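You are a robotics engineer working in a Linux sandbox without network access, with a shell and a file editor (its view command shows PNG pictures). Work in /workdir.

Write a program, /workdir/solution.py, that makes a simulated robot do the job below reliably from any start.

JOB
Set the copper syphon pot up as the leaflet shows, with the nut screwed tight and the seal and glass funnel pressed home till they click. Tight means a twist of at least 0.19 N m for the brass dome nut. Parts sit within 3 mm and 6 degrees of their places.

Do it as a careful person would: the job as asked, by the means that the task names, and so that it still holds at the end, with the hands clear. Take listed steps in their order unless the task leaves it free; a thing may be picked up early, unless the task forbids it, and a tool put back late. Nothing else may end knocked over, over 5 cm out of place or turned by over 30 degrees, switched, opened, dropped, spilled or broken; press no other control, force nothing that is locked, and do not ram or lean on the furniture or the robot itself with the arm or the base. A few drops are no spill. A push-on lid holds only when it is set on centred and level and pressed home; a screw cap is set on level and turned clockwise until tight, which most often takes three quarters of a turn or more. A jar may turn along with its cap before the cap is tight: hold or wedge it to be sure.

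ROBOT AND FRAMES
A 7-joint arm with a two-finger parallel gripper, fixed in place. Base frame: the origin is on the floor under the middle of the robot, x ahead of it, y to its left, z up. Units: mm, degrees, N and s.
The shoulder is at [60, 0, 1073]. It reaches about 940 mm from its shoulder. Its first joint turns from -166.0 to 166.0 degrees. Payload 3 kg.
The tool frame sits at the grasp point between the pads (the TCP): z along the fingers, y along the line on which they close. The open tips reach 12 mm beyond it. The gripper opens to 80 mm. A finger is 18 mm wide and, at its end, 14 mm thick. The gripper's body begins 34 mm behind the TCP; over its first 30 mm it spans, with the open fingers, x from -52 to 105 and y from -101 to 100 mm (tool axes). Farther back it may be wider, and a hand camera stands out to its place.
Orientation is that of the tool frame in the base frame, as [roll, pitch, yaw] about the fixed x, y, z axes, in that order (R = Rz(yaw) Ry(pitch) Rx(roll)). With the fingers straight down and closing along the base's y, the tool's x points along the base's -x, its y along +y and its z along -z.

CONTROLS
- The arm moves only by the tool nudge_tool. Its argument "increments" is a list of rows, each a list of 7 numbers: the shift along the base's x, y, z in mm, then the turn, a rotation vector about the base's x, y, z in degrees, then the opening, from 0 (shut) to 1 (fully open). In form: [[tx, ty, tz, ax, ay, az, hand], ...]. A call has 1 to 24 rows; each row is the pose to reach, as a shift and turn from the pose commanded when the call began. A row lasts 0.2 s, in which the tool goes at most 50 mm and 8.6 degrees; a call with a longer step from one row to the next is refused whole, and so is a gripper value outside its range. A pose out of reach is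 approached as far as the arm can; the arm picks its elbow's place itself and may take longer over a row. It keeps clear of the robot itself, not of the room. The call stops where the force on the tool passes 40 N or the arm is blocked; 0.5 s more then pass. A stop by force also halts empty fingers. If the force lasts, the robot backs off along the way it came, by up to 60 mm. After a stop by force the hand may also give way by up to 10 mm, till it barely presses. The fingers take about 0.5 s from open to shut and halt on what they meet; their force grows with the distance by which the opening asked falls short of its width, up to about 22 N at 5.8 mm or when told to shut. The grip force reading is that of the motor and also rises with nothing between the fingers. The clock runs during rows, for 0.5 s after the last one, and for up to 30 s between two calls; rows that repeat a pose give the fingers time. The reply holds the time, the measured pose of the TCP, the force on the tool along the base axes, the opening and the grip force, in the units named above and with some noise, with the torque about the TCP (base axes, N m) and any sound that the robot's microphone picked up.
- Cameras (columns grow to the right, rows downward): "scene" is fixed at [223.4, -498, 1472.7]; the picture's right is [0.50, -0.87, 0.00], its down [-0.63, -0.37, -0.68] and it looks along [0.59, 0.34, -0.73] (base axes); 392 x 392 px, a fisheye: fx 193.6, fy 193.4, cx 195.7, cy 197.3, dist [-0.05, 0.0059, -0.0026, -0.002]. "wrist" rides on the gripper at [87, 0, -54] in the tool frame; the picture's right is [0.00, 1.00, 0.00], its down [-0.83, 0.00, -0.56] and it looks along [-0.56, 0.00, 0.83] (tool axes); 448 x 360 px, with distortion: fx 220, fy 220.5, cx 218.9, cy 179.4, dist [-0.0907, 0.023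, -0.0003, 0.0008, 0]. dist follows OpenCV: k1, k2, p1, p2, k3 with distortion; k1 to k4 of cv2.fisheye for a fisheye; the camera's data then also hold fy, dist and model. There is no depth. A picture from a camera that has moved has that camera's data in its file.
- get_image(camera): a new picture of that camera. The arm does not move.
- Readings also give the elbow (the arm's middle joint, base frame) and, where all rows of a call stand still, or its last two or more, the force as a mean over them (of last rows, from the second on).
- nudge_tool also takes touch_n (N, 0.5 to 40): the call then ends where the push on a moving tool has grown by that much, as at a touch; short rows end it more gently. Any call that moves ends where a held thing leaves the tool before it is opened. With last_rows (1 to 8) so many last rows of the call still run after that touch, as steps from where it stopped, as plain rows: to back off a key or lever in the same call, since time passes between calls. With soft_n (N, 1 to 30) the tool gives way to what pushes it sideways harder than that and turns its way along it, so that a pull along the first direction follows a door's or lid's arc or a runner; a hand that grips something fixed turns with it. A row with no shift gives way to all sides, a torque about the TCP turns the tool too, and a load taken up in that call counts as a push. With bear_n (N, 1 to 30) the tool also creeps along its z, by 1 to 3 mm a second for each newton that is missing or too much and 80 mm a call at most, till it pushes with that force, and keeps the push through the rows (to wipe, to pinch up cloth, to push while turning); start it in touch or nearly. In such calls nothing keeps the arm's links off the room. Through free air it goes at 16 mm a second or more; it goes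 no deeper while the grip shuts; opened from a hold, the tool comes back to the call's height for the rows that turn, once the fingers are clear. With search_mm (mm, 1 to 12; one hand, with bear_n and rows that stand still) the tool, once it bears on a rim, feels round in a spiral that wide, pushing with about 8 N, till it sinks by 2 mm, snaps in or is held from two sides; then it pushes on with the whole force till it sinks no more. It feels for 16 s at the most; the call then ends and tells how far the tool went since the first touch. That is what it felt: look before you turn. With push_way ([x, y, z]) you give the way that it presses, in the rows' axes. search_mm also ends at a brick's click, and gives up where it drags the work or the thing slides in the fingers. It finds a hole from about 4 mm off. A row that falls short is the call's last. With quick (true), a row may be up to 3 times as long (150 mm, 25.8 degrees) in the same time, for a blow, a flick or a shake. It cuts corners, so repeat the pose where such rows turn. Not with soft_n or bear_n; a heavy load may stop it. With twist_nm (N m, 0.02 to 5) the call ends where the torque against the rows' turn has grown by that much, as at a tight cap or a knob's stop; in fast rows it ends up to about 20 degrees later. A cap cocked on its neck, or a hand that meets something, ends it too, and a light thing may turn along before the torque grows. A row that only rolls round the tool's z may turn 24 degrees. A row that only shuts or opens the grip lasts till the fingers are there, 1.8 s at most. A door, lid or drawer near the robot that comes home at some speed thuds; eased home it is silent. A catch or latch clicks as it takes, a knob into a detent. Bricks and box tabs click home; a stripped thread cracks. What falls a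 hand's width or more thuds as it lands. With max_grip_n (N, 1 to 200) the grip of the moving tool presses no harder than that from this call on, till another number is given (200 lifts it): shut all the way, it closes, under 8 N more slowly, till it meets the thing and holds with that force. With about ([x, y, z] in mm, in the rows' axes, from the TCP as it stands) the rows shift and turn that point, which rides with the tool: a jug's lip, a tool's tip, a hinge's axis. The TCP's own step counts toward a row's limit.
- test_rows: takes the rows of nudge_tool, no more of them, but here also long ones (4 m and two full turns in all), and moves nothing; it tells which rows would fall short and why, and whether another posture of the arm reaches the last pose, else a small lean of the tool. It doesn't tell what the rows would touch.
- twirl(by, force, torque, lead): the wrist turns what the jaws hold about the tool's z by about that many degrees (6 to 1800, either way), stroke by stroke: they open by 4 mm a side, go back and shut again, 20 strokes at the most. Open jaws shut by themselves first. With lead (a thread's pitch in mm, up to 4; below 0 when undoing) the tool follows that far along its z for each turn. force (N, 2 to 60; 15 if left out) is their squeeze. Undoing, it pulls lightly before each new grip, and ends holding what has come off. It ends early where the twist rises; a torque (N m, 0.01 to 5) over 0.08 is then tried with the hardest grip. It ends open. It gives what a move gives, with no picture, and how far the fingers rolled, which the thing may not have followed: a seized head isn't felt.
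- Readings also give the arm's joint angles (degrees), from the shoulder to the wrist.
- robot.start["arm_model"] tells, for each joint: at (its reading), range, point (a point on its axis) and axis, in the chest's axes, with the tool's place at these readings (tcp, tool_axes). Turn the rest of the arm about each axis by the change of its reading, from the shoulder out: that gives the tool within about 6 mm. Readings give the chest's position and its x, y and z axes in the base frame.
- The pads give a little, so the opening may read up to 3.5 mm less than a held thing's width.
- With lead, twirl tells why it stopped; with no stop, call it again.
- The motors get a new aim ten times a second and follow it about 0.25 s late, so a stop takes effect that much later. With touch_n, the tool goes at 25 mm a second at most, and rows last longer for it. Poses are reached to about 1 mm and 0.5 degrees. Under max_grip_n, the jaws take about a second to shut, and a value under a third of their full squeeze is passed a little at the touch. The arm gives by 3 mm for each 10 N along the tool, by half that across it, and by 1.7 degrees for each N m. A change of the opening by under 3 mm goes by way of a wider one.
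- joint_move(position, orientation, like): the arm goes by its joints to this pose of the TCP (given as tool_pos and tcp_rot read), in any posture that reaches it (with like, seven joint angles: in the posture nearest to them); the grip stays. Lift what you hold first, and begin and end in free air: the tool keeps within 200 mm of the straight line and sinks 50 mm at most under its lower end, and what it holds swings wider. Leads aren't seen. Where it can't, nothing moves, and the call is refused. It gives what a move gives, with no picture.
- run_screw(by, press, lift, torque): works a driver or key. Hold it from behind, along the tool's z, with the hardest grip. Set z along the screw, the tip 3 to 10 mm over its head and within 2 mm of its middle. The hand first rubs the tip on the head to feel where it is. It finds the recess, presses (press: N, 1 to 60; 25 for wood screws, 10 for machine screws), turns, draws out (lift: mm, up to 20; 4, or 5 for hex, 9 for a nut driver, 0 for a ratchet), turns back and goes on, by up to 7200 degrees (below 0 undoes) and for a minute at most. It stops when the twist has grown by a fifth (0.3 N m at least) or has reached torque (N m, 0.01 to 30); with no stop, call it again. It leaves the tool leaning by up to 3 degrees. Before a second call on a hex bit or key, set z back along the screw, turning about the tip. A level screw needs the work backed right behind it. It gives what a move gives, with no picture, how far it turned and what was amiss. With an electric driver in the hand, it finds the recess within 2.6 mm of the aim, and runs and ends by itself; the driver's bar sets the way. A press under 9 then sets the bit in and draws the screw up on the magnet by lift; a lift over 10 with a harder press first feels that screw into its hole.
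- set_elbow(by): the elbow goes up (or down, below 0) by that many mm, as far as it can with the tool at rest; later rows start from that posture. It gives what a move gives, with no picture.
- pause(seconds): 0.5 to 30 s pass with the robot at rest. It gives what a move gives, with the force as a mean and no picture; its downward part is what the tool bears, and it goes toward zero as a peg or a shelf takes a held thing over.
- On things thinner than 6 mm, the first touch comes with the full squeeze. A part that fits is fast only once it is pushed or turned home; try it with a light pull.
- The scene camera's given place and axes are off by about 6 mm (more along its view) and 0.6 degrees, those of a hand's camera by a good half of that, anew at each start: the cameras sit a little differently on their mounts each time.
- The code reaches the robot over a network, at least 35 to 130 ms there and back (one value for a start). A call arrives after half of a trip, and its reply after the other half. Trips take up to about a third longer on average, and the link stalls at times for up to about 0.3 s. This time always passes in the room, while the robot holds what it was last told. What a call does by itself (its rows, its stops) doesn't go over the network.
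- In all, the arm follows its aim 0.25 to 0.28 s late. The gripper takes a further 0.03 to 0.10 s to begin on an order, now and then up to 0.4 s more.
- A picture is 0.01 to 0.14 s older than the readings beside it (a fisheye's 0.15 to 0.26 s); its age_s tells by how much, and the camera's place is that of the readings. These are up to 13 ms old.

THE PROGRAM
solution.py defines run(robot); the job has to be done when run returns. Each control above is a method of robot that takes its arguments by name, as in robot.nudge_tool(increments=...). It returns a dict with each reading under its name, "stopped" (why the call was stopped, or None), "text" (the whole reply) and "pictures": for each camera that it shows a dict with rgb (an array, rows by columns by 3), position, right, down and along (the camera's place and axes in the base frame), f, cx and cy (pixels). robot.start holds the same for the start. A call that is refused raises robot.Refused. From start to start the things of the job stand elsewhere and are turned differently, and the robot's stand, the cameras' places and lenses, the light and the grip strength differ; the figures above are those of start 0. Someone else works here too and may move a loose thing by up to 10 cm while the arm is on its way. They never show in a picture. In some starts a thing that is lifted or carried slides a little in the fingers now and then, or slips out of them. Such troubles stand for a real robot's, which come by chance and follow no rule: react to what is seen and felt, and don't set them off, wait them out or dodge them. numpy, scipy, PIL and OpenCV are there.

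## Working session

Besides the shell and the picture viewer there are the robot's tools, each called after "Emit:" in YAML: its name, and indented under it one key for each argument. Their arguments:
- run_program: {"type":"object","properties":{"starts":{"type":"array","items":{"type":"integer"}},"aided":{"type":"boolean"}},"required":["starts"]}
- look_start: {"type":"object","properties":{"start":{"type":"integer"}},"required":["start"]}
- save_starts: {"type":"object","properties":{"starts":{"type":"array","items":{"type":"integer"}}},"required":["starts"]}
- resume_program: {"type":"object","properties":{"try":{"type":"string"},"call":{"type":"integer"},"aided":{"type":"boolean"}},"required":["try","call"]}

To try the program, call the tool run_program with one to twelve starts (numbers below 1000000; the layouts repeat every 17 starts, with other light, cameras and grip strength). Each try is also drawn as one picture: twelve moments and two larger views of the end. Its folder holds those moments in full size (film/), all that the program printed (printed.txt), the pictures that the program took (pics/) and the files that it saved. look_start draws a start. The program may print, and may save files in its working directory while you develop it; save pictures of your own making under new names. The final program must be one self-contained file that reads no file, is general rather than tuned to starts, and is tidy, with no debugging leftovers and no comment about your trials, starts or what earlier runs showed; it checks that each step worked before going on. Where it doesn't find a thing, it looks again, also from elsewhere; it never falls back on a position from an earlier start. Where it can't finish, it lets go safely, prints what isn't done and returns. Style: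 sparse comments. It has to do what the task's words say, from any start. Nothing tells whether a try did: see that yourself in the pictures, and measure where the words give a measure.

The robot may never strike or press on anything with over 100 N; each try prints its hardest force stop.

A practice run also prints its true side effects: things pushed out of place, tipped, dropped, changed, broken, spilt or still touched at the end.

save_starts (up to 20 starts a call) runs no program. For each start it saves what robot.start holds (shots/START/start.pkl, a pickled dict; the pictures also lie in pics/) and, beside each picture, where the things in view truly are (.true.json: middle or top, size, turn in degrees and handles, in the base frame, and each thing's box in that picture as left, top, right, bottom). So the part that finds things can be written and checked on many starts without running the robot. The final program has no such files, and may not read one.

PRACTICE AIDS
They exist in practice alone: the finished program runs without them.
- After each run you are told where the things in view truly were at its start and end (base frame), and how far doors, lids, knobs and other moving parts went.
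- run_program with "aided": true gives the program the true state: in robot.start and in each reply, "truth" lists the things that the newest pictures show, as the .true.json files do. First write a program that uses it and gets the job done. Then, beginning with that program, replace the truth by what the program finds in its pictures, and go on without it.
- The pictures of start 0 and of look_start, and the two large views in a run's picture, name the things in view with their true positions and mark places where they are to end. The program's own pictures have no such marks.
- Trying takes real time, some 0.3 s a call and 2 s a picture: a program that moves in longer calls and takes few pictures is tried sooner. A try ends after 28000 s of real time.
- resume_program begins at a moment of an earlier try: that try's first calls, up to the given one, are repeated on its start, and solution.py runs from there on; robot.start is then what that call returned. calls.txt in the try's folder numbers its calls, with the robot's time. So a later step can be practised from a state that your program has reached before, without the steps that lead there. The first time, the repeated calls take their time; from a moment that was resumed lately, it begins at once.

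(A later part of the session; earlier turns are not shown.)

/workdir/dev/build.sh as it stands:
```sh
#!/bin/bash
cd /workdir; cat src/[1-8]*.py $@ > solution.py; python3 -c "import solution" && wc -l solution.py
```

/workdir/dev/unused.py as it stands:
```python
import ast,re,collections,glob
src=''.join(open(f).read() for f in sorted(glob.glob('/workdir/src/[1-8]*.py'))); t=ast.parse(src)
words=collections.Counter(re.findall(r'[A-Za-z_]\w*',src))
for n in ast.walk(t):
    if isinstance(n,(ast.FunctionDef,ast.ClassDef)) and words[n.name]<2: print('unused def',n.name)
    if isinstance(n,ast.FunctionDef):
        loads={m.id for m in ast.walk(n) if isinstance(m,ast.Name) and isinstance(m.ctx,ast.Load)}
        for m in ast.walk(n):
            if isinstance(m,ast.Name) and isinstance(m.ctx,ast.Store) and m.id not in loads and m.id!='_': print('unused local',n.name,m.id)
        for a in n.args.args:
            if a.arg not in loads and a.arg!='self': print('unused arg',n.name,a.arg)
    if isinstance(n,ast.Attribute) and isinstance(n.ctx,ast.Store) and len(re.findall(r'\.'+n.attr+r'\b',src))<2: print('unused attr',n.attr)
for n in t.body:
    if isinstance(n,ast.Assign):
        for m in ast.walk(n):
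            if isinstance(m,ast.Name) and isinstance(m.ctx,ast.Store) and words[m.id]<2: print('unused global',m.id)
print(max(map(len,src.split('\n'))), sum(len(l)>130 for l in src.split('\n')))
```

```bash
cd /workdir && dev/build.sh && python3 dev/unused.py; awk 'length>130' solution.py | wc -l; wc -l solution.py; python3 -c "import ast;ast.parse(open('solution.py').read())"; diff solution.py tmp/final_051.py
```

```text
1835 solution.py
unused def run
130 0
0
1835 solution.py
753,756d752
<     def check_free(self):
<         if self.stopped:
<             raise Trouble("the arm was stopped: " + self.stopped)
< 
761c757,758
<             self.check_free()
---
>             if self.stopped:
>                 raise Trouble("the arm was stopped: " + self.stopped)
772d768
<             self.check_free()
871,879d866
<     def in_the_clear(self, T, load):
<         """The pose, raised till it is clear of everything and drawn in till it is within reach."""
<         for _ in range(40):
<             tight, far = self.gap(apply(T, load)) < 30, self.chain.stretch(T) > 695
<             if not (tight or far):
<                 return T
<             T = shifted(T, 10 * (tight * UP + far * unit((self.chain.shoulder - T[:3, 3]) * [1, 1, 0])))
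<         raise Trouble("no clear place")
< 
907,908d893
<         if ends[1][1] < 0:
<             return None
1202a1188,1189
>             while self.arm.chain.stretch(T) > 695:
>                 T = shifted(T, 10 * unit(self.arm.chain.shoulder - T[:3, 3]))
1204c1191
<                 self.travel(self.bench.in_the_clear(T, self.load()))
---
>                 self.travel(T)
```

```bash
cd /workdir && cp solution.py tmp/final_053.py && cp -r src tmp/src_053 && sed -n 1,620p solution.py
```

```text
"""Assembles the copper syphon pot in the order of its leaflet.

Parts are found by matching the edges of their shapes to hand-camera pictures.
Poses are 4 x 4 matrices in the base frame; units are mm, degrees and N.
"""
import copy
import functools
import itertools

import cv2
import numpy as np
from scipy.optimize import least_squares
from scipy.spatial.transform import Rotation

UP = np.array([0.0, 0.0, 1.0])


# ---------------------------------------------------------------- geometry

def norm(v):
    return np.linalg.norm(v, axis=-1)


def unit(v):
    v = np.asarray(v, float)
    return v / np.maximum(norm(v), 1e-9)[..., None]


def turn(x=0.0, y=0.0, z=0.0):
    return Rotation.from_rotvec([x, y, z], degrees=True).as_matrix()


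def rotvec(R):
    return Rotation.from_matrix(R).as_rotvec(degrees=True)


def pose(p=(0, 0, 0), R=None):
    T = np.eye(4)
    T[:3, 3] = p
    if R is not None:
        T[:3, :3] = R
    return T


def inv(T):
    return pose(-T[:3, :3].T @ T[:3, 3], T[:3, :3].T)


def apply(T, points):
    return np.asarray(points, float) @ T[:3, :3].T + T[:3, 3]


def shifted(T, d):
    return pose(T[:3, 3] + d, T[:3, :3])


def raised(T, height):
    return shifted(T, UP * height)


def blend(A, B, s):
    R = turn(*(s * rotvec(B[:3, :3] @ A[:3, :3].T))) @ A[:3, :3]
    return pose(A[:3, 3] + s * (B[:3, 3] - A[:3, 3]), R)


def apart(A, B):
    return norm(A[:3, 3] - B[:3, 3]), norm(rotvec(A[:3, :3] @ B[:3, :3].T))


def heading(v):
    return np.degrees(np.arctan2(v[1], v[0]))


def tipping(T):
    """The rotation vector that takes the upright to the pose's z axis."""
    return unit(np.cross(UP, T[:3, 2])) * tilt(T)


def wrap(angle, period=360.0):
    return (angle + period / 2) % period - period / 2


def tilt(T):
    return np.degrees(np.arccos(np.clip(T[2, 2], -1, 1)))


def arc(x, y, r, start, end, n):
    a = np.radians(np.linspace(start, end, n))
    return list(zip(x + r * np.cos(a), y + r * np.sin(a)))


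def rounded(x, y, r):
    corners = ((x - r, y - r), (r - x, y - r), (r - x, r - y), (x - r, r - y))
    return [p for k, c in enumerate(corners) for p in arc(*c, r, 90 * k, 90 * k + 90, 6)]


def square(x, y, half):
    return [(x - half, y - half), (x + half, y - half), (x + half, y + half), (x - half, y + half)]


def subdivide(lengths, step):
    """Evenly spaced samples on several stretches: the stretch of each and the fraction along it."""
    count = np.maximum(1, np.round(np.asarray(lengths) / step).astype(int))
    index = np.repeat(np.arange(len(count)), count)
    return index, (np.arange(len(index)) - (np.cumsum(count) - count)[index] + 0.5) / count[index]


class Outline:
    """Closed plane loops, with the material on their left, and their signed distance."""
    RES = 4

    def __init__(self, loops):
        loops = [np.array(loop, float) for loop in loops]
        self.a = np.vstack(loops)
        self.d = np.vstack([np.roll(loop, -1, 0) - loop for loop in loops])
        self.n = unit(self.d[:, ::-1] * [1, -1])
        self.n_before = np.vstack([unit((loop - np.roll(loop, 1, 0))[:, ::-1] * [1, -1]) for loop in loops])
        self.crease = (self.n * self.n_before).sum(1) < 0.8
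        self.lo, self.hi = self.a.min(0) - 12, self.a.max(0) + 12
        solid = np.zeros((np.ceil((self.hi - self.lo) * self.RES).astype(int) + 2)[::-1], np.uint8)
        cv2.fillPoly(solid, [np.round((loop - self.lo) * self.RES * 16).astype(np.int32) for loop in loops], 1, shift=4)
        outside, inside = (cv2.distanceTransform(m, cv2.DIST_L2, 5) for m in (1 - solid, solid))
        self.table = (outside - np.maximum(inside - 1, 0)) / self.RES

    def distance(self, a, b):
        ca, cb = np.clip(a, self.lo[0], self.hi[0]), np.clip(b, self.lo[1], self.hi[1])
        d = self.table[((cb - self.lo[1]) * self.RES + 0.5).astype(int), ((ca - self.lo[0]) * self.RES + 0.5).astype(int)]
        return d + 0.8 * np.hypot(a - ca, b - cb)


class Lathe:
    """A solid of revolution about an upright axis, from its (radius, height) section."""

    def __init__(self, section, at=(0, 0), glass=False):
        self.at, self.glass = np.array([*at, 0.0]), glass
        self.outline = Outline([section])
        mirrored = [(-r, z) for r, z in section[-2:0:-1]] if section[0][0] == 0 else []
        self.section = Outline([list(section) + mirrored])
        r, z = self.outline.a.T
        self.box = self.at + [[-r.max(), -r.max(), z.min()], [r.max(), r.max(), z.max()]]

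    def distance(self, P):
        return self.section.distance(np.hypot(P[:, 0] - self.at[0], P[:, 1] - self.at[1]), P[:, 2])

    def place(self, rz, angle):
        return self.at + np.c_[rz[:, 0] * np.cos(angle), rz[:, 0] * np.sin(angle), rz[:, 1]]

    def skin(self, step):
        o = self.outline
        k, s = subdivide(norm(o.d), step)
        rz = np.vstack([o.a[k] + s[:, None] * o.d[k], o.a])
        k, s = subdivide(2 * np.pi * rz[:, 0], step)
        return self.place(rz[k], 2 * np.pi * s)

    def edges(self, eye, step):
        o, e = self.outline, eye - self.at
        reach, bearing = np.hypot(e[0], e[1]) + 1e-6, np.arctan2(e[1], e[0])
        k, s = subdivide(2 * np.pi * o.a[:, 0], step)
        angle = 2 * np.pi * s
        sight = np.c_[reach * np.cos(angle - bearing), np.full(len(k), e[2])] - o.a[k]
        front, before = (sight * o.n[k]).sum(1) > 0, (sight * o.n_before[k]).sum(1) > 0
        keep = ((front != before) | (o.crease[k] & front)) & (o.a[k, 0] > 0)
        angle = angle[keep]
        points = [self.place(o.a[k[keep]], angle)]
        tangents = [np.c_[-np.sin(angle), np.cos(angle), 0 * angle]]
        k, s = subdivide(norm(o.d), step)
        rz = o.a[k] + s[:, None] * o.d[k]
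        cosine = (rz[:, 0] - o.n[k, 1] * (e[2] - rz[:, 1]) / (o.n[k, 0] + 1e-9)) / reach
        keep = (abs(cosine) < 1) & (o.n[k, 0] > 0)
        for side in (1, -1):
            angle = bearing + side * np.arccos(cosine[keep])
            points.append(self.place(rz[keep], angle))
            tangents.append(self.place(unit(o.d[k[keep]]), angle) - self.at)
        return np.vstack(points), np.vstack(tangents)


class Prism:
    """Plane loops drawn out from one height to another."""
    glass = False

    def __init__(self, loops, low, high, axes=(0, 1, 2)):
        self.outline, self.low, self.high = Outline(loops), low, high
        self.frame = np.eye(3)[list(axes)]
        self.box = np.c_[[self.outline.a.min(0), self.outline.a.max(0)], [low, high]] @ self.frame

    def distance(self, P):
        a, b, c = (P @ self.frame.T).T
        flat, high = self.outline.distance(a, b), np.maximum(self.low - c, c - self.high)
        return np.hypot(np.maximum(flat, 0), np.maximum(high, 0)) + np.minimum(np.maximum(flat, high), 0)

    def skin(self, step):
        o = self.outline
        k, s = subdivide(norm(o.d), step)
        rim = np.vstack([o.a[k] + s[:, None] * o.d[k], o.a])
        grid = np.mgrid[o.lo[0]:o.hi[0]:step, o.lo[1]:o.hi[1]:step].reshape(2, -1).T
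        face = grid[o.distance(*grid.T) < 0]
        levels = np.linspace(self.low, self.high, int((self.high - self.low) / step) + 2)
        layers = [(rim, z) for z in levels] + [(face, self.low), (face, self.high)]
        return np.vstack([np.c_[p, np.full(len(p), z)] for p, z in layers]) @ self.frame

    def edges(self, eye, step):
        o, e = self.outline, self.frame @ eye
        k, s = subdivide(norm(o.d), step)
        rim, along = o.a[k] + s[:, None] * o.d[k], np.c_[unit(o.d[k]), 0 * s]
        facing = ((e[:2] - rim) * o.n[k]).sum(1) > 0
        points, tangents = [], []
        for z, open_face in ((self.low, e[2] < self.low), (self.high, e[2] > self.high)):
            keep = facing | open_face
            points.append(np.c_[rim[keep], np.full(keep.sum(), z)])
            tangents.append(along[keep])
        front, before = ((e[:2] - o.a) * o.n).sum(1) > 0, ((e[:2] - o.a) * o.n_before).sum(1) > 0
        corners = o.a[(front != before) | (o.crease & front)]
        k, s = subdivide(np.full(len(corners), self.high - self.low), step)
        points.append(np.c_[corners[k], self.low + s * (self.high - self.low)])
        tangents.append(np.tile(UP, (len(k), 1)))
        return np.vstack(points) @ self.frame, np.vstack(tangents) @ self.frame


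class Shape:
    """A rigid body made of lathes and prisms, with its origin at the middle of its foot.

    Fallen, it rests on its core, at one of its rolls, and is taken up between the two heights of a waist.
    """

    def __init__(self, *solids, core=None, waists=None, rolls=(0,)):
        self.solids, self.rolls = solids, rolls
        self.hull = np.vstack([s.skin(4) for s in ([core] if core else solids)])
        widest = self.hull[norm(self.hull[:, :2]) > norm(self.hull[:, :2]).max() - 0.3, 2]
        self.waists = waists or [(widest.min(), widest.max())]
        corners = np.vstack([s.box for s in solids])
        self.lo, self.hi = corners.min(0), corners.max(0)
        self.middle, self.radius = (self.lo + self.hi) / 2, norm(self.hi - self.lo) / 2
        self.round = all(isinstance(s, Lathe) for s in solids)
        skin = np.vstack([s.skin(7) for s in solids])
        self.skin = skin[self.distance(skin) > -1]

    def distance(self, P, opaque=False):
        d = np.full(len(P), 1e3)
        for solid in self.solids:
            if not (opaque and solid.glass):
                d = np.minimum(d, solid.distance(P))
        return d

    @functools.lru_cache(None)
    def lying(self, slant, yaw, roll=0):
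        """The pose in which it rests on the level z = 0, tipped toward yaw, with its middle over the origin."""
        R = turn(z=yaw) @ turn(y=slant) @ turn(z=roll)
        return pose((*-(R @ self.middle)[:2], -(self.hull @ R[2]).min() if slant else 0), R)

    def hides(self, P, eye, margin):
        """Which points are behind this body, as seen from the eye."""
        way, far = unit(eye - P), norm(eye - P)
        slabs = (np.array([self.lo - 2, self.hi + 2])[:, None] - P) / (way + 1e-9)
        t, end = np.maximum(slabs.min(0).max(1), 1.0), np.minimum(slabs.max(0).min(1), far)
        hidden, live = np.zeros(len(P), bool), np.flatnonzero(t < end)
        while len(live):
            d = self.distance(P[live] + t[live, None] * way[live], opaque=True)
            hidden[live[d < margin]] = True
            t[live] += np.maximum(d, 1.5)
            live = live[(d >= margin) & (t[live] < end[live])]
        return hidden

    def edges(self, eye, step):
        P, D = (np.vstack(part) for part in zip(*(s.edges(eye, step) for s in self.solids)))
        keep = ~self.hides(P, eye, -0.3)
        return P[keep], D[keep]


# ---------------------------------------------------------------- the parts

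TABLE_HEIGHT = 750.0
POST, HEARTH, TUBE, CRADLE = (-58, 0), (18, 0), (68, 36), (-40, 20)
PLINTH, BOARD_TOP = 18.0, 20.0
LEVELS = np.array([0, PLINTH, BOARD_TOP])
FORK_OUTLINE = (arc(0, 0, 13.8, 40, 320, 15) + arc(76, 0, 32.8, 195.8, 318, 12) + [(93, -21)]
                + arc(76, 0, 23.8, -62, -298, 20) + [(93, 21)] + arc(76, 0, 32.8, 42, 164.2, 12))
PADDLE = [(-4.5, 84), (4.5, 84), (11, 104), (11, 132), (8, 138.5), (3, 140), (-3, 140), (-8, 138.5), (-11, 132), (-11, 104)]
POST_SOLID = Lathe([(0, 18), (15.5, 18), (15.5, 21), (10, 26), (8.2, 44), (11.6, 75), (12.4, 105), (12, 134), (8.1, 168),
                    (8.1, 187), (12.8, 187), (12.8, 190), (0, 190)], POST)
CRADLE_SOLID = Lathe([(8, 20), (13.5, 20), (13.5, 120), (8, 120)], CRADLE)

SHAPES = {
    "stand": Shape(
        Prism([rounded(87.5, 57.3, 23), arc(*HEARTH, 29.6, 360, 10, 36)], 4, PLINTH),
        Lathe([(0, 4), (31, 4), (31, 13), (0, 13)], HEARTH),
        POST_SOLID,
        Prism([square(*POST, 6)], 190, 198.5),
        Lathe([(0, 198), (3.9, 198), (3.9, 208), (2.9, 209.2), (0, 209.2)], POST),
        Lathe([(7, 18), (9.3, 18), (9.3, 60), (7, 60)], TUBE)),
    "board": Shape(Prism([rounded(115, 56, 8)], 0, BOARD_TOP), CRADLE_SOLID),
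    "burner": Shape(Lathe([(0, 0), (26.8, 0), (28, 1.2), (28, 24), (24.4, 24), (24.4, 29), (23.4, 31.4), (18.2, 33.8),
                           (13.2, 34.6), (13.2, 38.2), (8.6, 38.2), (7.5, 36.5), (7.5, 18), (0, 18)])),
    "wick holder": Shape(Lathe([(0, 0), (6.5, 0), (6.5, 14), (11, 14), (11, 24.1), (5.4, 24.1), (5.4, 33.7), (3.7, 33.7),
                                (3.7, 38.5), (0, 38.5)])),
    "snuffer": Shape(Lathe([(0, 19), (7.4, 19), (7.4, 0), (9.9, 0), (9.9, 18), (8.8, 20.2), (6.7, 22), (3, 22.8), (0, 23)])),
    "windscreen": Shape(Lathe([(25.4, 0), (28.1, 0), (28.1, 54), (25.4, 54)])),
    "fork arm": Shape(Prism([FORK_OUTLINE, square(0, 0, 6.5)[::-1]], 0, 8.9)),
    "nut": Shape(Lathe([(0, 12), (4.8, 12), (4.8, 0), (10.7, 0), (13, 2.4), (13, 14.5), (12.1, 16.9), (9.3, 20.2), (4.6, 21.9),
                        (0, 22)]), core=Lathe([(0, 0), (9, 0), (9, 12), (13, 12), (13, 17), (9, 22), (0, 22)])),
    "globe": Shape(
        Lathe([(0, 0)] + arc(0, 39, 39.8, -75, 62, 14) + [(18.3, 93), (0, 93)], glass=True),
        Lathe([(16.8, 93.5), (22.2, 93.5), (22.2, 100.5), (27.8, 100.5), (27.8, 112), (16.8, 112)]), waists=[(100.5, 112)]),
    "seal": Shape(Lathe([(7.6, 0), (13.7, 0), (16, 11), (20.7, 11), (20.7, 20.1), (9.6, 20.1), (7.6, 17.8)])),
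    "funnel": Shape(
        Lathe([(0, 0), (6.7, 0), (6.7, 98), (0, 98)], glass=True),
        Lathe([(0, 98), (12.8, 98), (12.8, 107), (0, 107)]),
        Lathe([(7, 107), (12, 107), (22, 110), (30, 116), (34, 124), (35.9, 135), (35.9, 209.3), (34, 209.3), (33.6, 134),
               (32, 125), (27.5, 118.5), (21, 113), (7, 109)], glass=True),
        Lathe(np.add(rounded(1.3, 1.65, 0.9), (35, 209.3)))),
    "filter": Shape(Lathe([(0, 0), (1.6, 0), (2.8, 2), (2.8, 14.6), *arc(15.8, 17.4, 2.8, -90, 0, 4),
                           *arc(15.8, 18.4, 2.8, 0, 90, 4), (2.2, 21.2), (2.2, 81), (6.7, 81), (6.7, 93), (5.2, 95), (0, 95)]),
                    waists=[(81.3, 93), (23, 80), (16.5, 19.3)]),
    "lid": Shape(Lathe([(0, 0), (31, 0), (31, 7.3), (37.4, 7.3), (37.4, 9.8), (25.2, 13.1), (10, 15), (4.8, 16), (4.8, 17.6),
                        (8.3, 17.6), (8.3, 27.3), (0, 27.3)])),
    "stirrer": Shape(Lathe([(0, 0), (5, 0), (5, 85), (0, 85)]), Prism([PADDLE], -2, 2, axes=(0, 2, 1)),
                     waists=[(108, 132), (0, 83)], rolls=(0, 90)),
}
ON_BOARD = {"wick holder": (-14, -34, 6), "globe": (60, -12, 12), "funnel": (*CRADLE, 22), "filter": (-92, -28, 5),
            "stirrer": (14, 36, 3)}
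RACKED = {"filter": (*CRADLE, 105.4), "stirrer": (*CRADLE, 25)}
ON_TABLE = ["windscreen", "burner", "lid", "fork arm", "seal", "nut", "snuffer"]
# The slants at which a loose part can lie, each with the greatest slant from which it settles there.
RESTS = {"windscreen": {0: 32, 90: 180}, "burner": {0: 45, 90: 100, 146: 150, 180: 180}, "lid": {0: 75, 149: 152, 180: 180},
         "fork arm": {0: 180}, "seal": {0: 33, 58: 75, 90: 100, 180: 180}, "nut": {0: 30, 72: 82, 90: 102, 180: 180},
         "snuffer": {0: 24, 90: 104, 180: 180}, "wick holder": {0: 18, 72: 80, 90: 105, 117: 180},
< truncated lines 326-345 >
...e(len(grid), -1)[:len(flat)].reshape(*uv.shape[:-1], -1 if len(flat) else 3)


class View:
    """One hand-camera picture with its edge fields and the pose it was taken from."""

    def __init__(self, picture, tool, width, mount):
        self.rgb, self.tool, self.width = np.asarray(picture["rgb"]), tool, width
        self.focal = np.array([picture["f"], picture.get("fy", picture["f"])])
        self.centre = np.array([picture["cx"], picture["cy"]])
        self.dist = np.array(picture["dist"], float)
        self.image = cv2.GaussianBlur(self.rgb.astype(np.float32), (0, 0), 0.6)
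        gx, gy = (cv2.Scharr(self.image, -1, *d, scale=1 / 32) for d in ((1, 0), (0, 1)))
        tensor = 0
        for weights in ((0.58, 0.58, 0.58), (1.4, -1.4, 0), (0.6, 0.6, -1.2)):
            x, y = gx @ np.float32(weights), gy @ np.float32(weights)
            tensor = tensor + np.dstack([x * x - y * y, 2 * x * y, x * x + y * y])
        self.floor = (2.5 + 0.045 * cv2.GaussianBlur(self.image.mean(2), (0, 0), 6)) ** 2
        self.tensor = tensor / self.floor[..., None]
        self.remount(mount)

    def remount(self, mount):
        self.camera = self.tool @ mount
        self.eye = self.camera[:3, 3]
        self.free = np.ones(self.rgb.shape[:2], np.uint8)
        for side, k in itertools.product((1, -1), ((0, 1, 2, 8, 9), (2, 3, 7, 8), (3, 4, 5, 6, 7))):
            corners = [(x, side * (self.width / 2 + FINGER[i][0]), FINGER[i][1]) for i in k for x in (-10, 10)]
            cv2.fillConvexPoly(self.free, cv2.convexHull(self.project(apply(self.tool, corners)).round().astype(np.int32)), 0)
        self.free[int(self.project(apply(self.tool, [(20, -50, -36)]))[0, 1]):] = 0
        self.free = cv2.erode(self.free, np.ones((5, 5), np.uint8), borderValue=0)
        field = self.tensor[..., :2] / (self.tensor[..., 2:] + 1)
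        self.field = np.dstack([field, np.ones_like(self.floor)]) * self.free[..., None]

    def without(self, things):
        """The same view with the edges of these known things blanked."""
        view, keep = copy.copy(self), np.ones(self.rgb.shape[:2], np.uint8)
        for shape, place in things:
            for uv in self.project(self.outline(shape, place)[0]).round().astype(int).tolist():
                cv2.circle(keep, uv, 2, 0, -1)
        view.tensor, view.field = self.tensor * keep[..., None], self.field * np.dstack([keep, keep, np.ones_like(keep)])
        return view

    def project(self, points):
        c = (points - self.eye) @ self.camera[:3, :3]
        depth = np.maximum(c[..., 2], 1e-3)
        x, y = np.clip(c[..., 0] / depth, -3, 3), np.clip(c[..., 1] / depth, -3, 3)
        k1, k2, p1, p2 = self.dist[:4]
        r2 = x * x + y * y
        gain = 1 + r2 * (k1 + r2 * k2)
        u = x * gain + 2 * p1 * x * y + p2 * (r2 + 2 * x * x)
        v = y * gain + 2 * p2 * x * y + p1 * (r2 + 2 * y * y)
        return np.stack([u, v], -1) * self.focal + self.centre

    def rays(self, uv):
        """Unit rays in the camera's own axes."""
        K = np.array([[self.focal[0], 0, self.centre[0]], [0, self.focal[1], self.centre[1]], [0, 0, 1]])
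        flat = cv2.undistortPointsIter(np.array(uv, float).reshape(-1, 1, 2), K, self.dist, None, None, (3, 30, 1e-9))
        return unit(np.c_[flat[:, 0], np.ones(len(flat))])

    def sees(self, points):
        return sample(self.field, self.project(points))[..., 2] > 0.99

    def outline(self, shape, T, others=(), spacing=2.5):
        """The body's unhidden edge points, with their normals in the picture."""
        step = max(0.8, spacing * norm(apply(T, shape.middle) - self.eye) / self.focal[0])
        P, D = shape.edges(apply(inv(T), self.eye), step)
        P, D = apply(T, P), D @ T[:3, :3].T
        for other, place in others:
            back = inv(place)
            keep = ~other.hides(apply(back, P), apply(back, self.eye), 0.3)
            P, D = P[keep], D[keep]
        return self.with_normals(P, D)

    def with_normals(self, P, D):
        along = self.project(P + 0.1 * D) - self.project(P)
        keep = norm(along) > 0.025 * self.focal[0] / norm(P - self.eye)
        return P[keep], unit(along[keep])[:, ::-1] * [1, -1]

    def nearest_edges(self, P, normals, reach):
        """For each point, the offset in pixels to the picture's edge along its normal, and a weight."""
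        steps = np.arange(-reach - 0.5, reach + 0.6, 0.5)
        t = sample(self.tensor, self.project(P)[:, None] + steps[:, None] * normals[:, None])
        x, y = normals.T[:, :, None]
        aligned = t[..., 0] * (x * x - y * y) + t[..., 1] * 2 * x * y
        power = np.sqrt(np.maximum(aligned + t[..., 2], 0) / 2)
        before, here, after = power[:, :-2], power[:, 1:-1], power[:, 2:]
        merit = (np.maximum(aligned, 0) / (t[..., 2] + 1))[:, 1:-1] * ((here >= before) & (here > after))
        best = (merit * (1 + here) ** 0.3 * np.exp(-(steps[1:-1] / reach) ** 2)).argmax(1)
        at = np.arange(len(P)), best
        fine = 0.25 * (after[at] - before[at]) / np.maximum(2 * here[at] - before[at] - after[at], 1e-6)
        return steps[1:-1][best] + np.clip(fine, -0.25, 0.25), merit[at]


def freedom(shift, turns, R=np.eye(3)):
    """Columns are the moves (shift, turn) that a fit may make, each as large as its likely error."""
    spread = np.array([*shift, *turns], float)
    return (np.kron(np.eye(2), R) * spread)[:, spread > 0]


def moved(T, move, pivot):
    R = turn(*move[3:])
    return pose(pivot + move[:3] + R @ (T[:3, 3] - pivot), R @ T[:3, :3])


def slopes(view, P, normals, pivot):
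    """How far each edge point moves along its normal for each mm and degree of the body's motion."""
    uv = view.project(P)
    g = np.stack([((view.project(P + 0.05 * e) - uv) * normals).sum(1) / 0.05 for e in np.eye(3)], 1)
    return np.c_[g, np.radians(np.cross(P - pivot, g))]


def refine(shape, T, views, moves, others=(), pivot=None, reaches=(3, 2.5, 2, 1.5, 1.5)):
    """Fits a pose to the edges; returns it with the share of the edges that match."""
    prior, pivot = T, shape.middle if pivot is None else pivot
    for reach in reaches:
        centre, J, r, w, unseen = apply(T, pivot), [], [], [], 0
        for view in views:
            P, normals = view.outline(shape, T, others)
            keep = view.sees(P)
            unseen += (~keep).sum() / len(views)
            if keep.sum() > 4:
                offset, weight = view.nearest_edges(P[keep], normals[keep], reach)
                J.append(slopes(view, P[keep], normals[keep], centre) @ moves)
                r.append(offset)
                w.append(weight)
        if not J:
            return T, 0.0
        J, r, w = np.vstack(J), np.concatenate(r), np.concatenate(w)
        gone = np.linalg.pinv(moves) @ np.r_[centre - apply(prior, pivot), rotvec(T[:3, :3] @ prior[:3, :3].T)]
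        x = np.zeros(len(gone))
        for scale in (reach, reach / 2, reach / 3, reach / 3):
            weight = 0.5 * w / (1 + ((r - J @ x) / scale) ** 2)
            x = np.linalg.solve((J.T * weight) @ J + np.eye(len(x)), (J.T * weight) @ r - gone)
        T = moved(T, moves @ x, centre)
    return T, (np.minimum(1, 2 * w) * np.exp(-(r - J @ x) ** 2)).sum() / (len(r) + 0.2 * unseen + 5)


def scan(shape, views, centre, reach, step, attitudes, vacant, count):
    """The poses on a level grid at which the shape's edges agree best with the pictures."""
    block = np.r_[np.mgrid[-5:6, -5:6].reshape(2, -1), np.zeros((1, 121))].T * step
    n = max(0, int(np.ceil(reach / step / 11 - 0.5)))
    cells = centre + np.r_[np.mgrid[-n:n + 1, -n:n + 1].reshape(2, -1), np.zeros((1, (2 * n + 1) ** 2))].T * 11 * step
    cells = cells[norm(cells - centre) < reach + 7 * step]
    cells = cells[vacant((cells[:, None] + block).reshape(-1, 3)).reshape(len(cells), -1).any(1)]
    if not len(cells):
        return []
    (sums, counts), outlines = np.zeros((2, len(cells), len(attitudes), len(block))), {}
    for view in views:
        far = norm(centre - view.eye)
        field = cv2.GaussianBlur(view.field, (0, 0), 0.3 + 0.35 * step * view.focal[0] / far)
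        for i in np.flatnonzero(view.sees(cells[:, None] + block).any(1)):
            for k, T in enumerate(attitudes):
                eye = apply(inv(T), view.eye - cells[i]) - shape.middle
                key = (*np.round(5 * unit(eye)), round(2 * np.log(norm(eye))))
                if key not in outlines:
                    P, D = shape.edges(shape.middle + unit(key[:3]) * np.exp(key[3] / 2), shape.radius / 12)
                    some = np.linspace(0, len(P) - 1, min(len(P), 90)).astype(int)
                    outlines[key] = P[some], D[some]
                P, D = outlines[key]
                P, normals = view.with_normals(cells[i] + apply(T, P), D @ T[:3, :3].T)
                f, (x, y) = sample(field, view.project(P + block[:, None])), normals.T
                sums[i, k] += (f[..., 0] @ (x * x - y * y) + f[..., 1] @ (2 * x * y)) / max(len(P), 1)
                counts[i, k] += f[..., 2].sum(1) / max(len(P), 1)
    merit = sums / (counts + 0.25 * len(views))
    spots, spins, merit = (cells[:, None] + block).reshape(-1, 3), merit.argmax(1).ravel(), merit.max(1).ravel()
    merit[(norm(spots - centre) > reach + step) | ~vacant(spots)] = 0
    found = []
    while len(found) < count and merit.max() > 0:
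        best = merit.argmax()
        found.append(shifted(attitudes[spins[best]], spots[best]))
        merit[norm(spots - spots[best]) < 2.5 * step] = 0
    return found


def fade(miss, play, scale):
    return np.exp(-(max(0, abs(miss) - play) / scale) ** 2)


def tint(shape, T, views):
    points = apply(T, shape.middle + (shape.skin - shape.middle) * (0.7 if shape.round else 1))
    colours = np.vstack([sample(view.image, view.project(points))[view.sees(points)] for view in views]) + 4
    return np.median(np.log(colours[:, [0, 2]] / colours[:, [1]]), 0) if len(colours) else np.zeros(2)


# ---------------------------------------------------------------- the camera's true seat

FINGER_EDGES = np.array([
    [(9, 12.7, 9.25), (9, 0, 8.9)], [(9, 9.3, -5.9), (9, 9.15, 6.7)], [(9, 14.3, -6.1), (9, 14.2, 6.7)],
    [(-9, 8, -5.9), (-9, 1.6, -5.7)], [(9, 7.7, -6.05), (9, 0.1, -6)], [(9, 26.5, -22.3), (9, 17.1, -8.5)],
    [(9, 18.1, -21.9), (9, 9.7, -9)], [(-7.5, 8.55, -5.75), (7, 7.5, -6.7)], [(-9, 15.7, -21.5), (-9, 8.9, -8.4)]])


def landmarks(view):
    gray = cv2.resize(cv2.cvtColor(view.rgb, cv2.COLOR_RGB2GRAY), None, fx=2, fy=2, interpolation=cv2.INTER_CUBIC)
    mask = cv2.resize(cv2.erode(view.free, np.ones((7, 7), np.uint8)), None, fx=2, fy=2)
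    points, marks = cv2.SIFT_create(contrastThreshold=0.015, enable_precise_upscale=True).detectAndCompute(gray, mask)
    return (view.rays([(np.array(p.pt) - 0.5) / 2 for p in points]), marks) if len(points) > 8 else None


def finger_misses(view, reach):
    """Rows of how the fingers' edges miss those in the picture: slopes for a move of the camera, then the offset."""
    edges = FINGER_EDGES + [0, view.width / 2, 0]
    start, end = apply(view.tool, np.vstack([edges, edges * [1, -1, 1]])).swapaxes(0, 1)
    k, s = subdivide(norm(end - start), 1.0)
    P, normals = view.with_normals(start[k] + s[:, None] * (end - start)[k], unit(end - start)[k])
    offset, weight = view.nearest_edges(P, normals, reach)
    return np.c_[slopes(view, P, normals, view.eye) @ np.kron(np.eye(2), view.camera[:3, :3]), offset][weight > 0.5]


def calibrate(views, mount):
    """The mount with which rays to the same landmark meet and the fingers show where they are."""
    found = [(k, marks) for k, marks in enumerate(map(landmarks, views)) if marks]
    pairs = [(i, j, *rays_i[best.queryIdx], *rays_j[best.trainIdx])
             for (i, (rays_i, marks_i)), (j, (rays_j, marks_j)) in itertools.combinations(found, 2)
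             for best, second in cv2.BFMatcher().knnMatch(marks_i, marks_j, k=2) if best.distance < 0.72 * second.distance]
    if len(pairs) < 100:
        raise Trouble("too little is seen to check the camera")
    pairs, tools = np.array(pairs), np.array([view.tool for view in views])

    def misses(x, pairs, fingers):
        cameras = tools @ mount @ pose(x[:3], turn(*x[3:]))
        A, B = cameras[pairs[:, 0].astype(int)], cameras[pairs[:, 1].astype(int)]
        a, b = np.einsum("nij,nj->ni", A[:, :3, :3], pairs[:, 2:5]), np.einsum("nij,nj->ni", B[:, :3, :3], pairs[:, 5:])
        across_a, across_b = np.cross(B[:, :3, 3] - A[:, :3, 3], a), np.cross(B[:, :3, 3] - A[:, :3, 3], b)
        rays = views[0].focal[0] * (across_a * b).sum(1) / np.hypot(norm(across_a), norm(across_b))
        return np.r_[rays, fingers @ np.r_[x, 1]]

    none = np.zeros((0, 7))
    for scale, reach in ((3, 0), (1, 0), (1, 4), (0.5, 2.5), (0.3, 1.5)):
        near = pairs[abs(misses(np.zeros(6), pairs, none)) < 4 * scale]
        fingers = np.vstack([finger_misses(view, reach) for view in views]) if reach else none
        x = least_squares(misses, np.zeros(6), args=(near, fingers), loss="cauchy", f_scale=scale).x
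        mount = mount @ pose(x[:3], turn(*x[3:]))
        for view in views:
            view.remount(mount)
    return mount


# ---------------------------------------------------------------- the robot's body

PALM = [(20, -34), (-20, -34), (-21, -50), (-31, -92), (-31, -100), (-20, -126), (20, -126), (31, -100), (31, -92), (21, -50)]
HAND_SKIN = Shape(
    Prism([PALM], -102, 102, axes=(0, 2, 1)),
    Prism([[(-53, -40), (-53, -92), (-20, -92), (-20, -40)]], -21, 21, axes=(0, 2, 1)),
    Prism([[(99, -45), (74, -61), (90, -84), (114, -68)]], -21, 21, axes=(0, 2, 1)),
    Prism([[(90, -66), (28, -94), (28, -106), (90, -80)]], -8, 8, axes=(0, 2, 1)),
    Prism([[(-32, -90), (32, -90), (32, 0), (-32, 0)]], -170, -122),
    Lathe([(0, -200), (48, -200), (48, -118), (0, -118)])).skin
PALM_SKIN = HAND_SKIN[(abs(HAND_SKIN[:, 1]) < 40) & (HAND_SKIN[:, 2] > -65)]
FINGER_SKIN = Prism([FINGER[::-1]], -9.5, 9.5, axes=(1, 2, 0)).skin(4)


def aim(yaw, lean=0.0):
    """Hand orientation whose camera faces along yaw; a positive lean tips the fingers that way."""
    return turn(z=yaw) @ turn(y=-lean) @ np.diag([-1.0, 1.0, -1.0])


def facing(T):
    """The hand's yaw, unwound so that the last joint stays within its range."""
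    outward = heading(T[:2, 3]) + 45
    return outward + wrap(heading(T[:3, 1]) - 90 - outward)


def stride(A, B, step, degrees=5.0, eased=False):
    """Poses from A (left out) to B."""
    spin = facing(B) - facing(A)
    spin = wrap(spin) if abs(spin) > 320 else spin
    unspun = pose(B[:3, 3], turn(z=-spin) @ B[:3, :3])
    distance, angle = apart(A, unspun)
    count = max(distance / step, np.hypot(spin, angle) / degrees, 1e-3)
    shares = np.linspace(0, 1, int(np.ceil(count * 1.5 if eased else count)) + 1)[1:]
    poses = []
    for s in shares ** 2 * (3 - 2 * shares) if eased else shares:
        T = blend(A, unspun, s)
        poses.append(pose(T[:3, 3], turn(z=s * spin) @ T[:3, :3]))
    return poses
```

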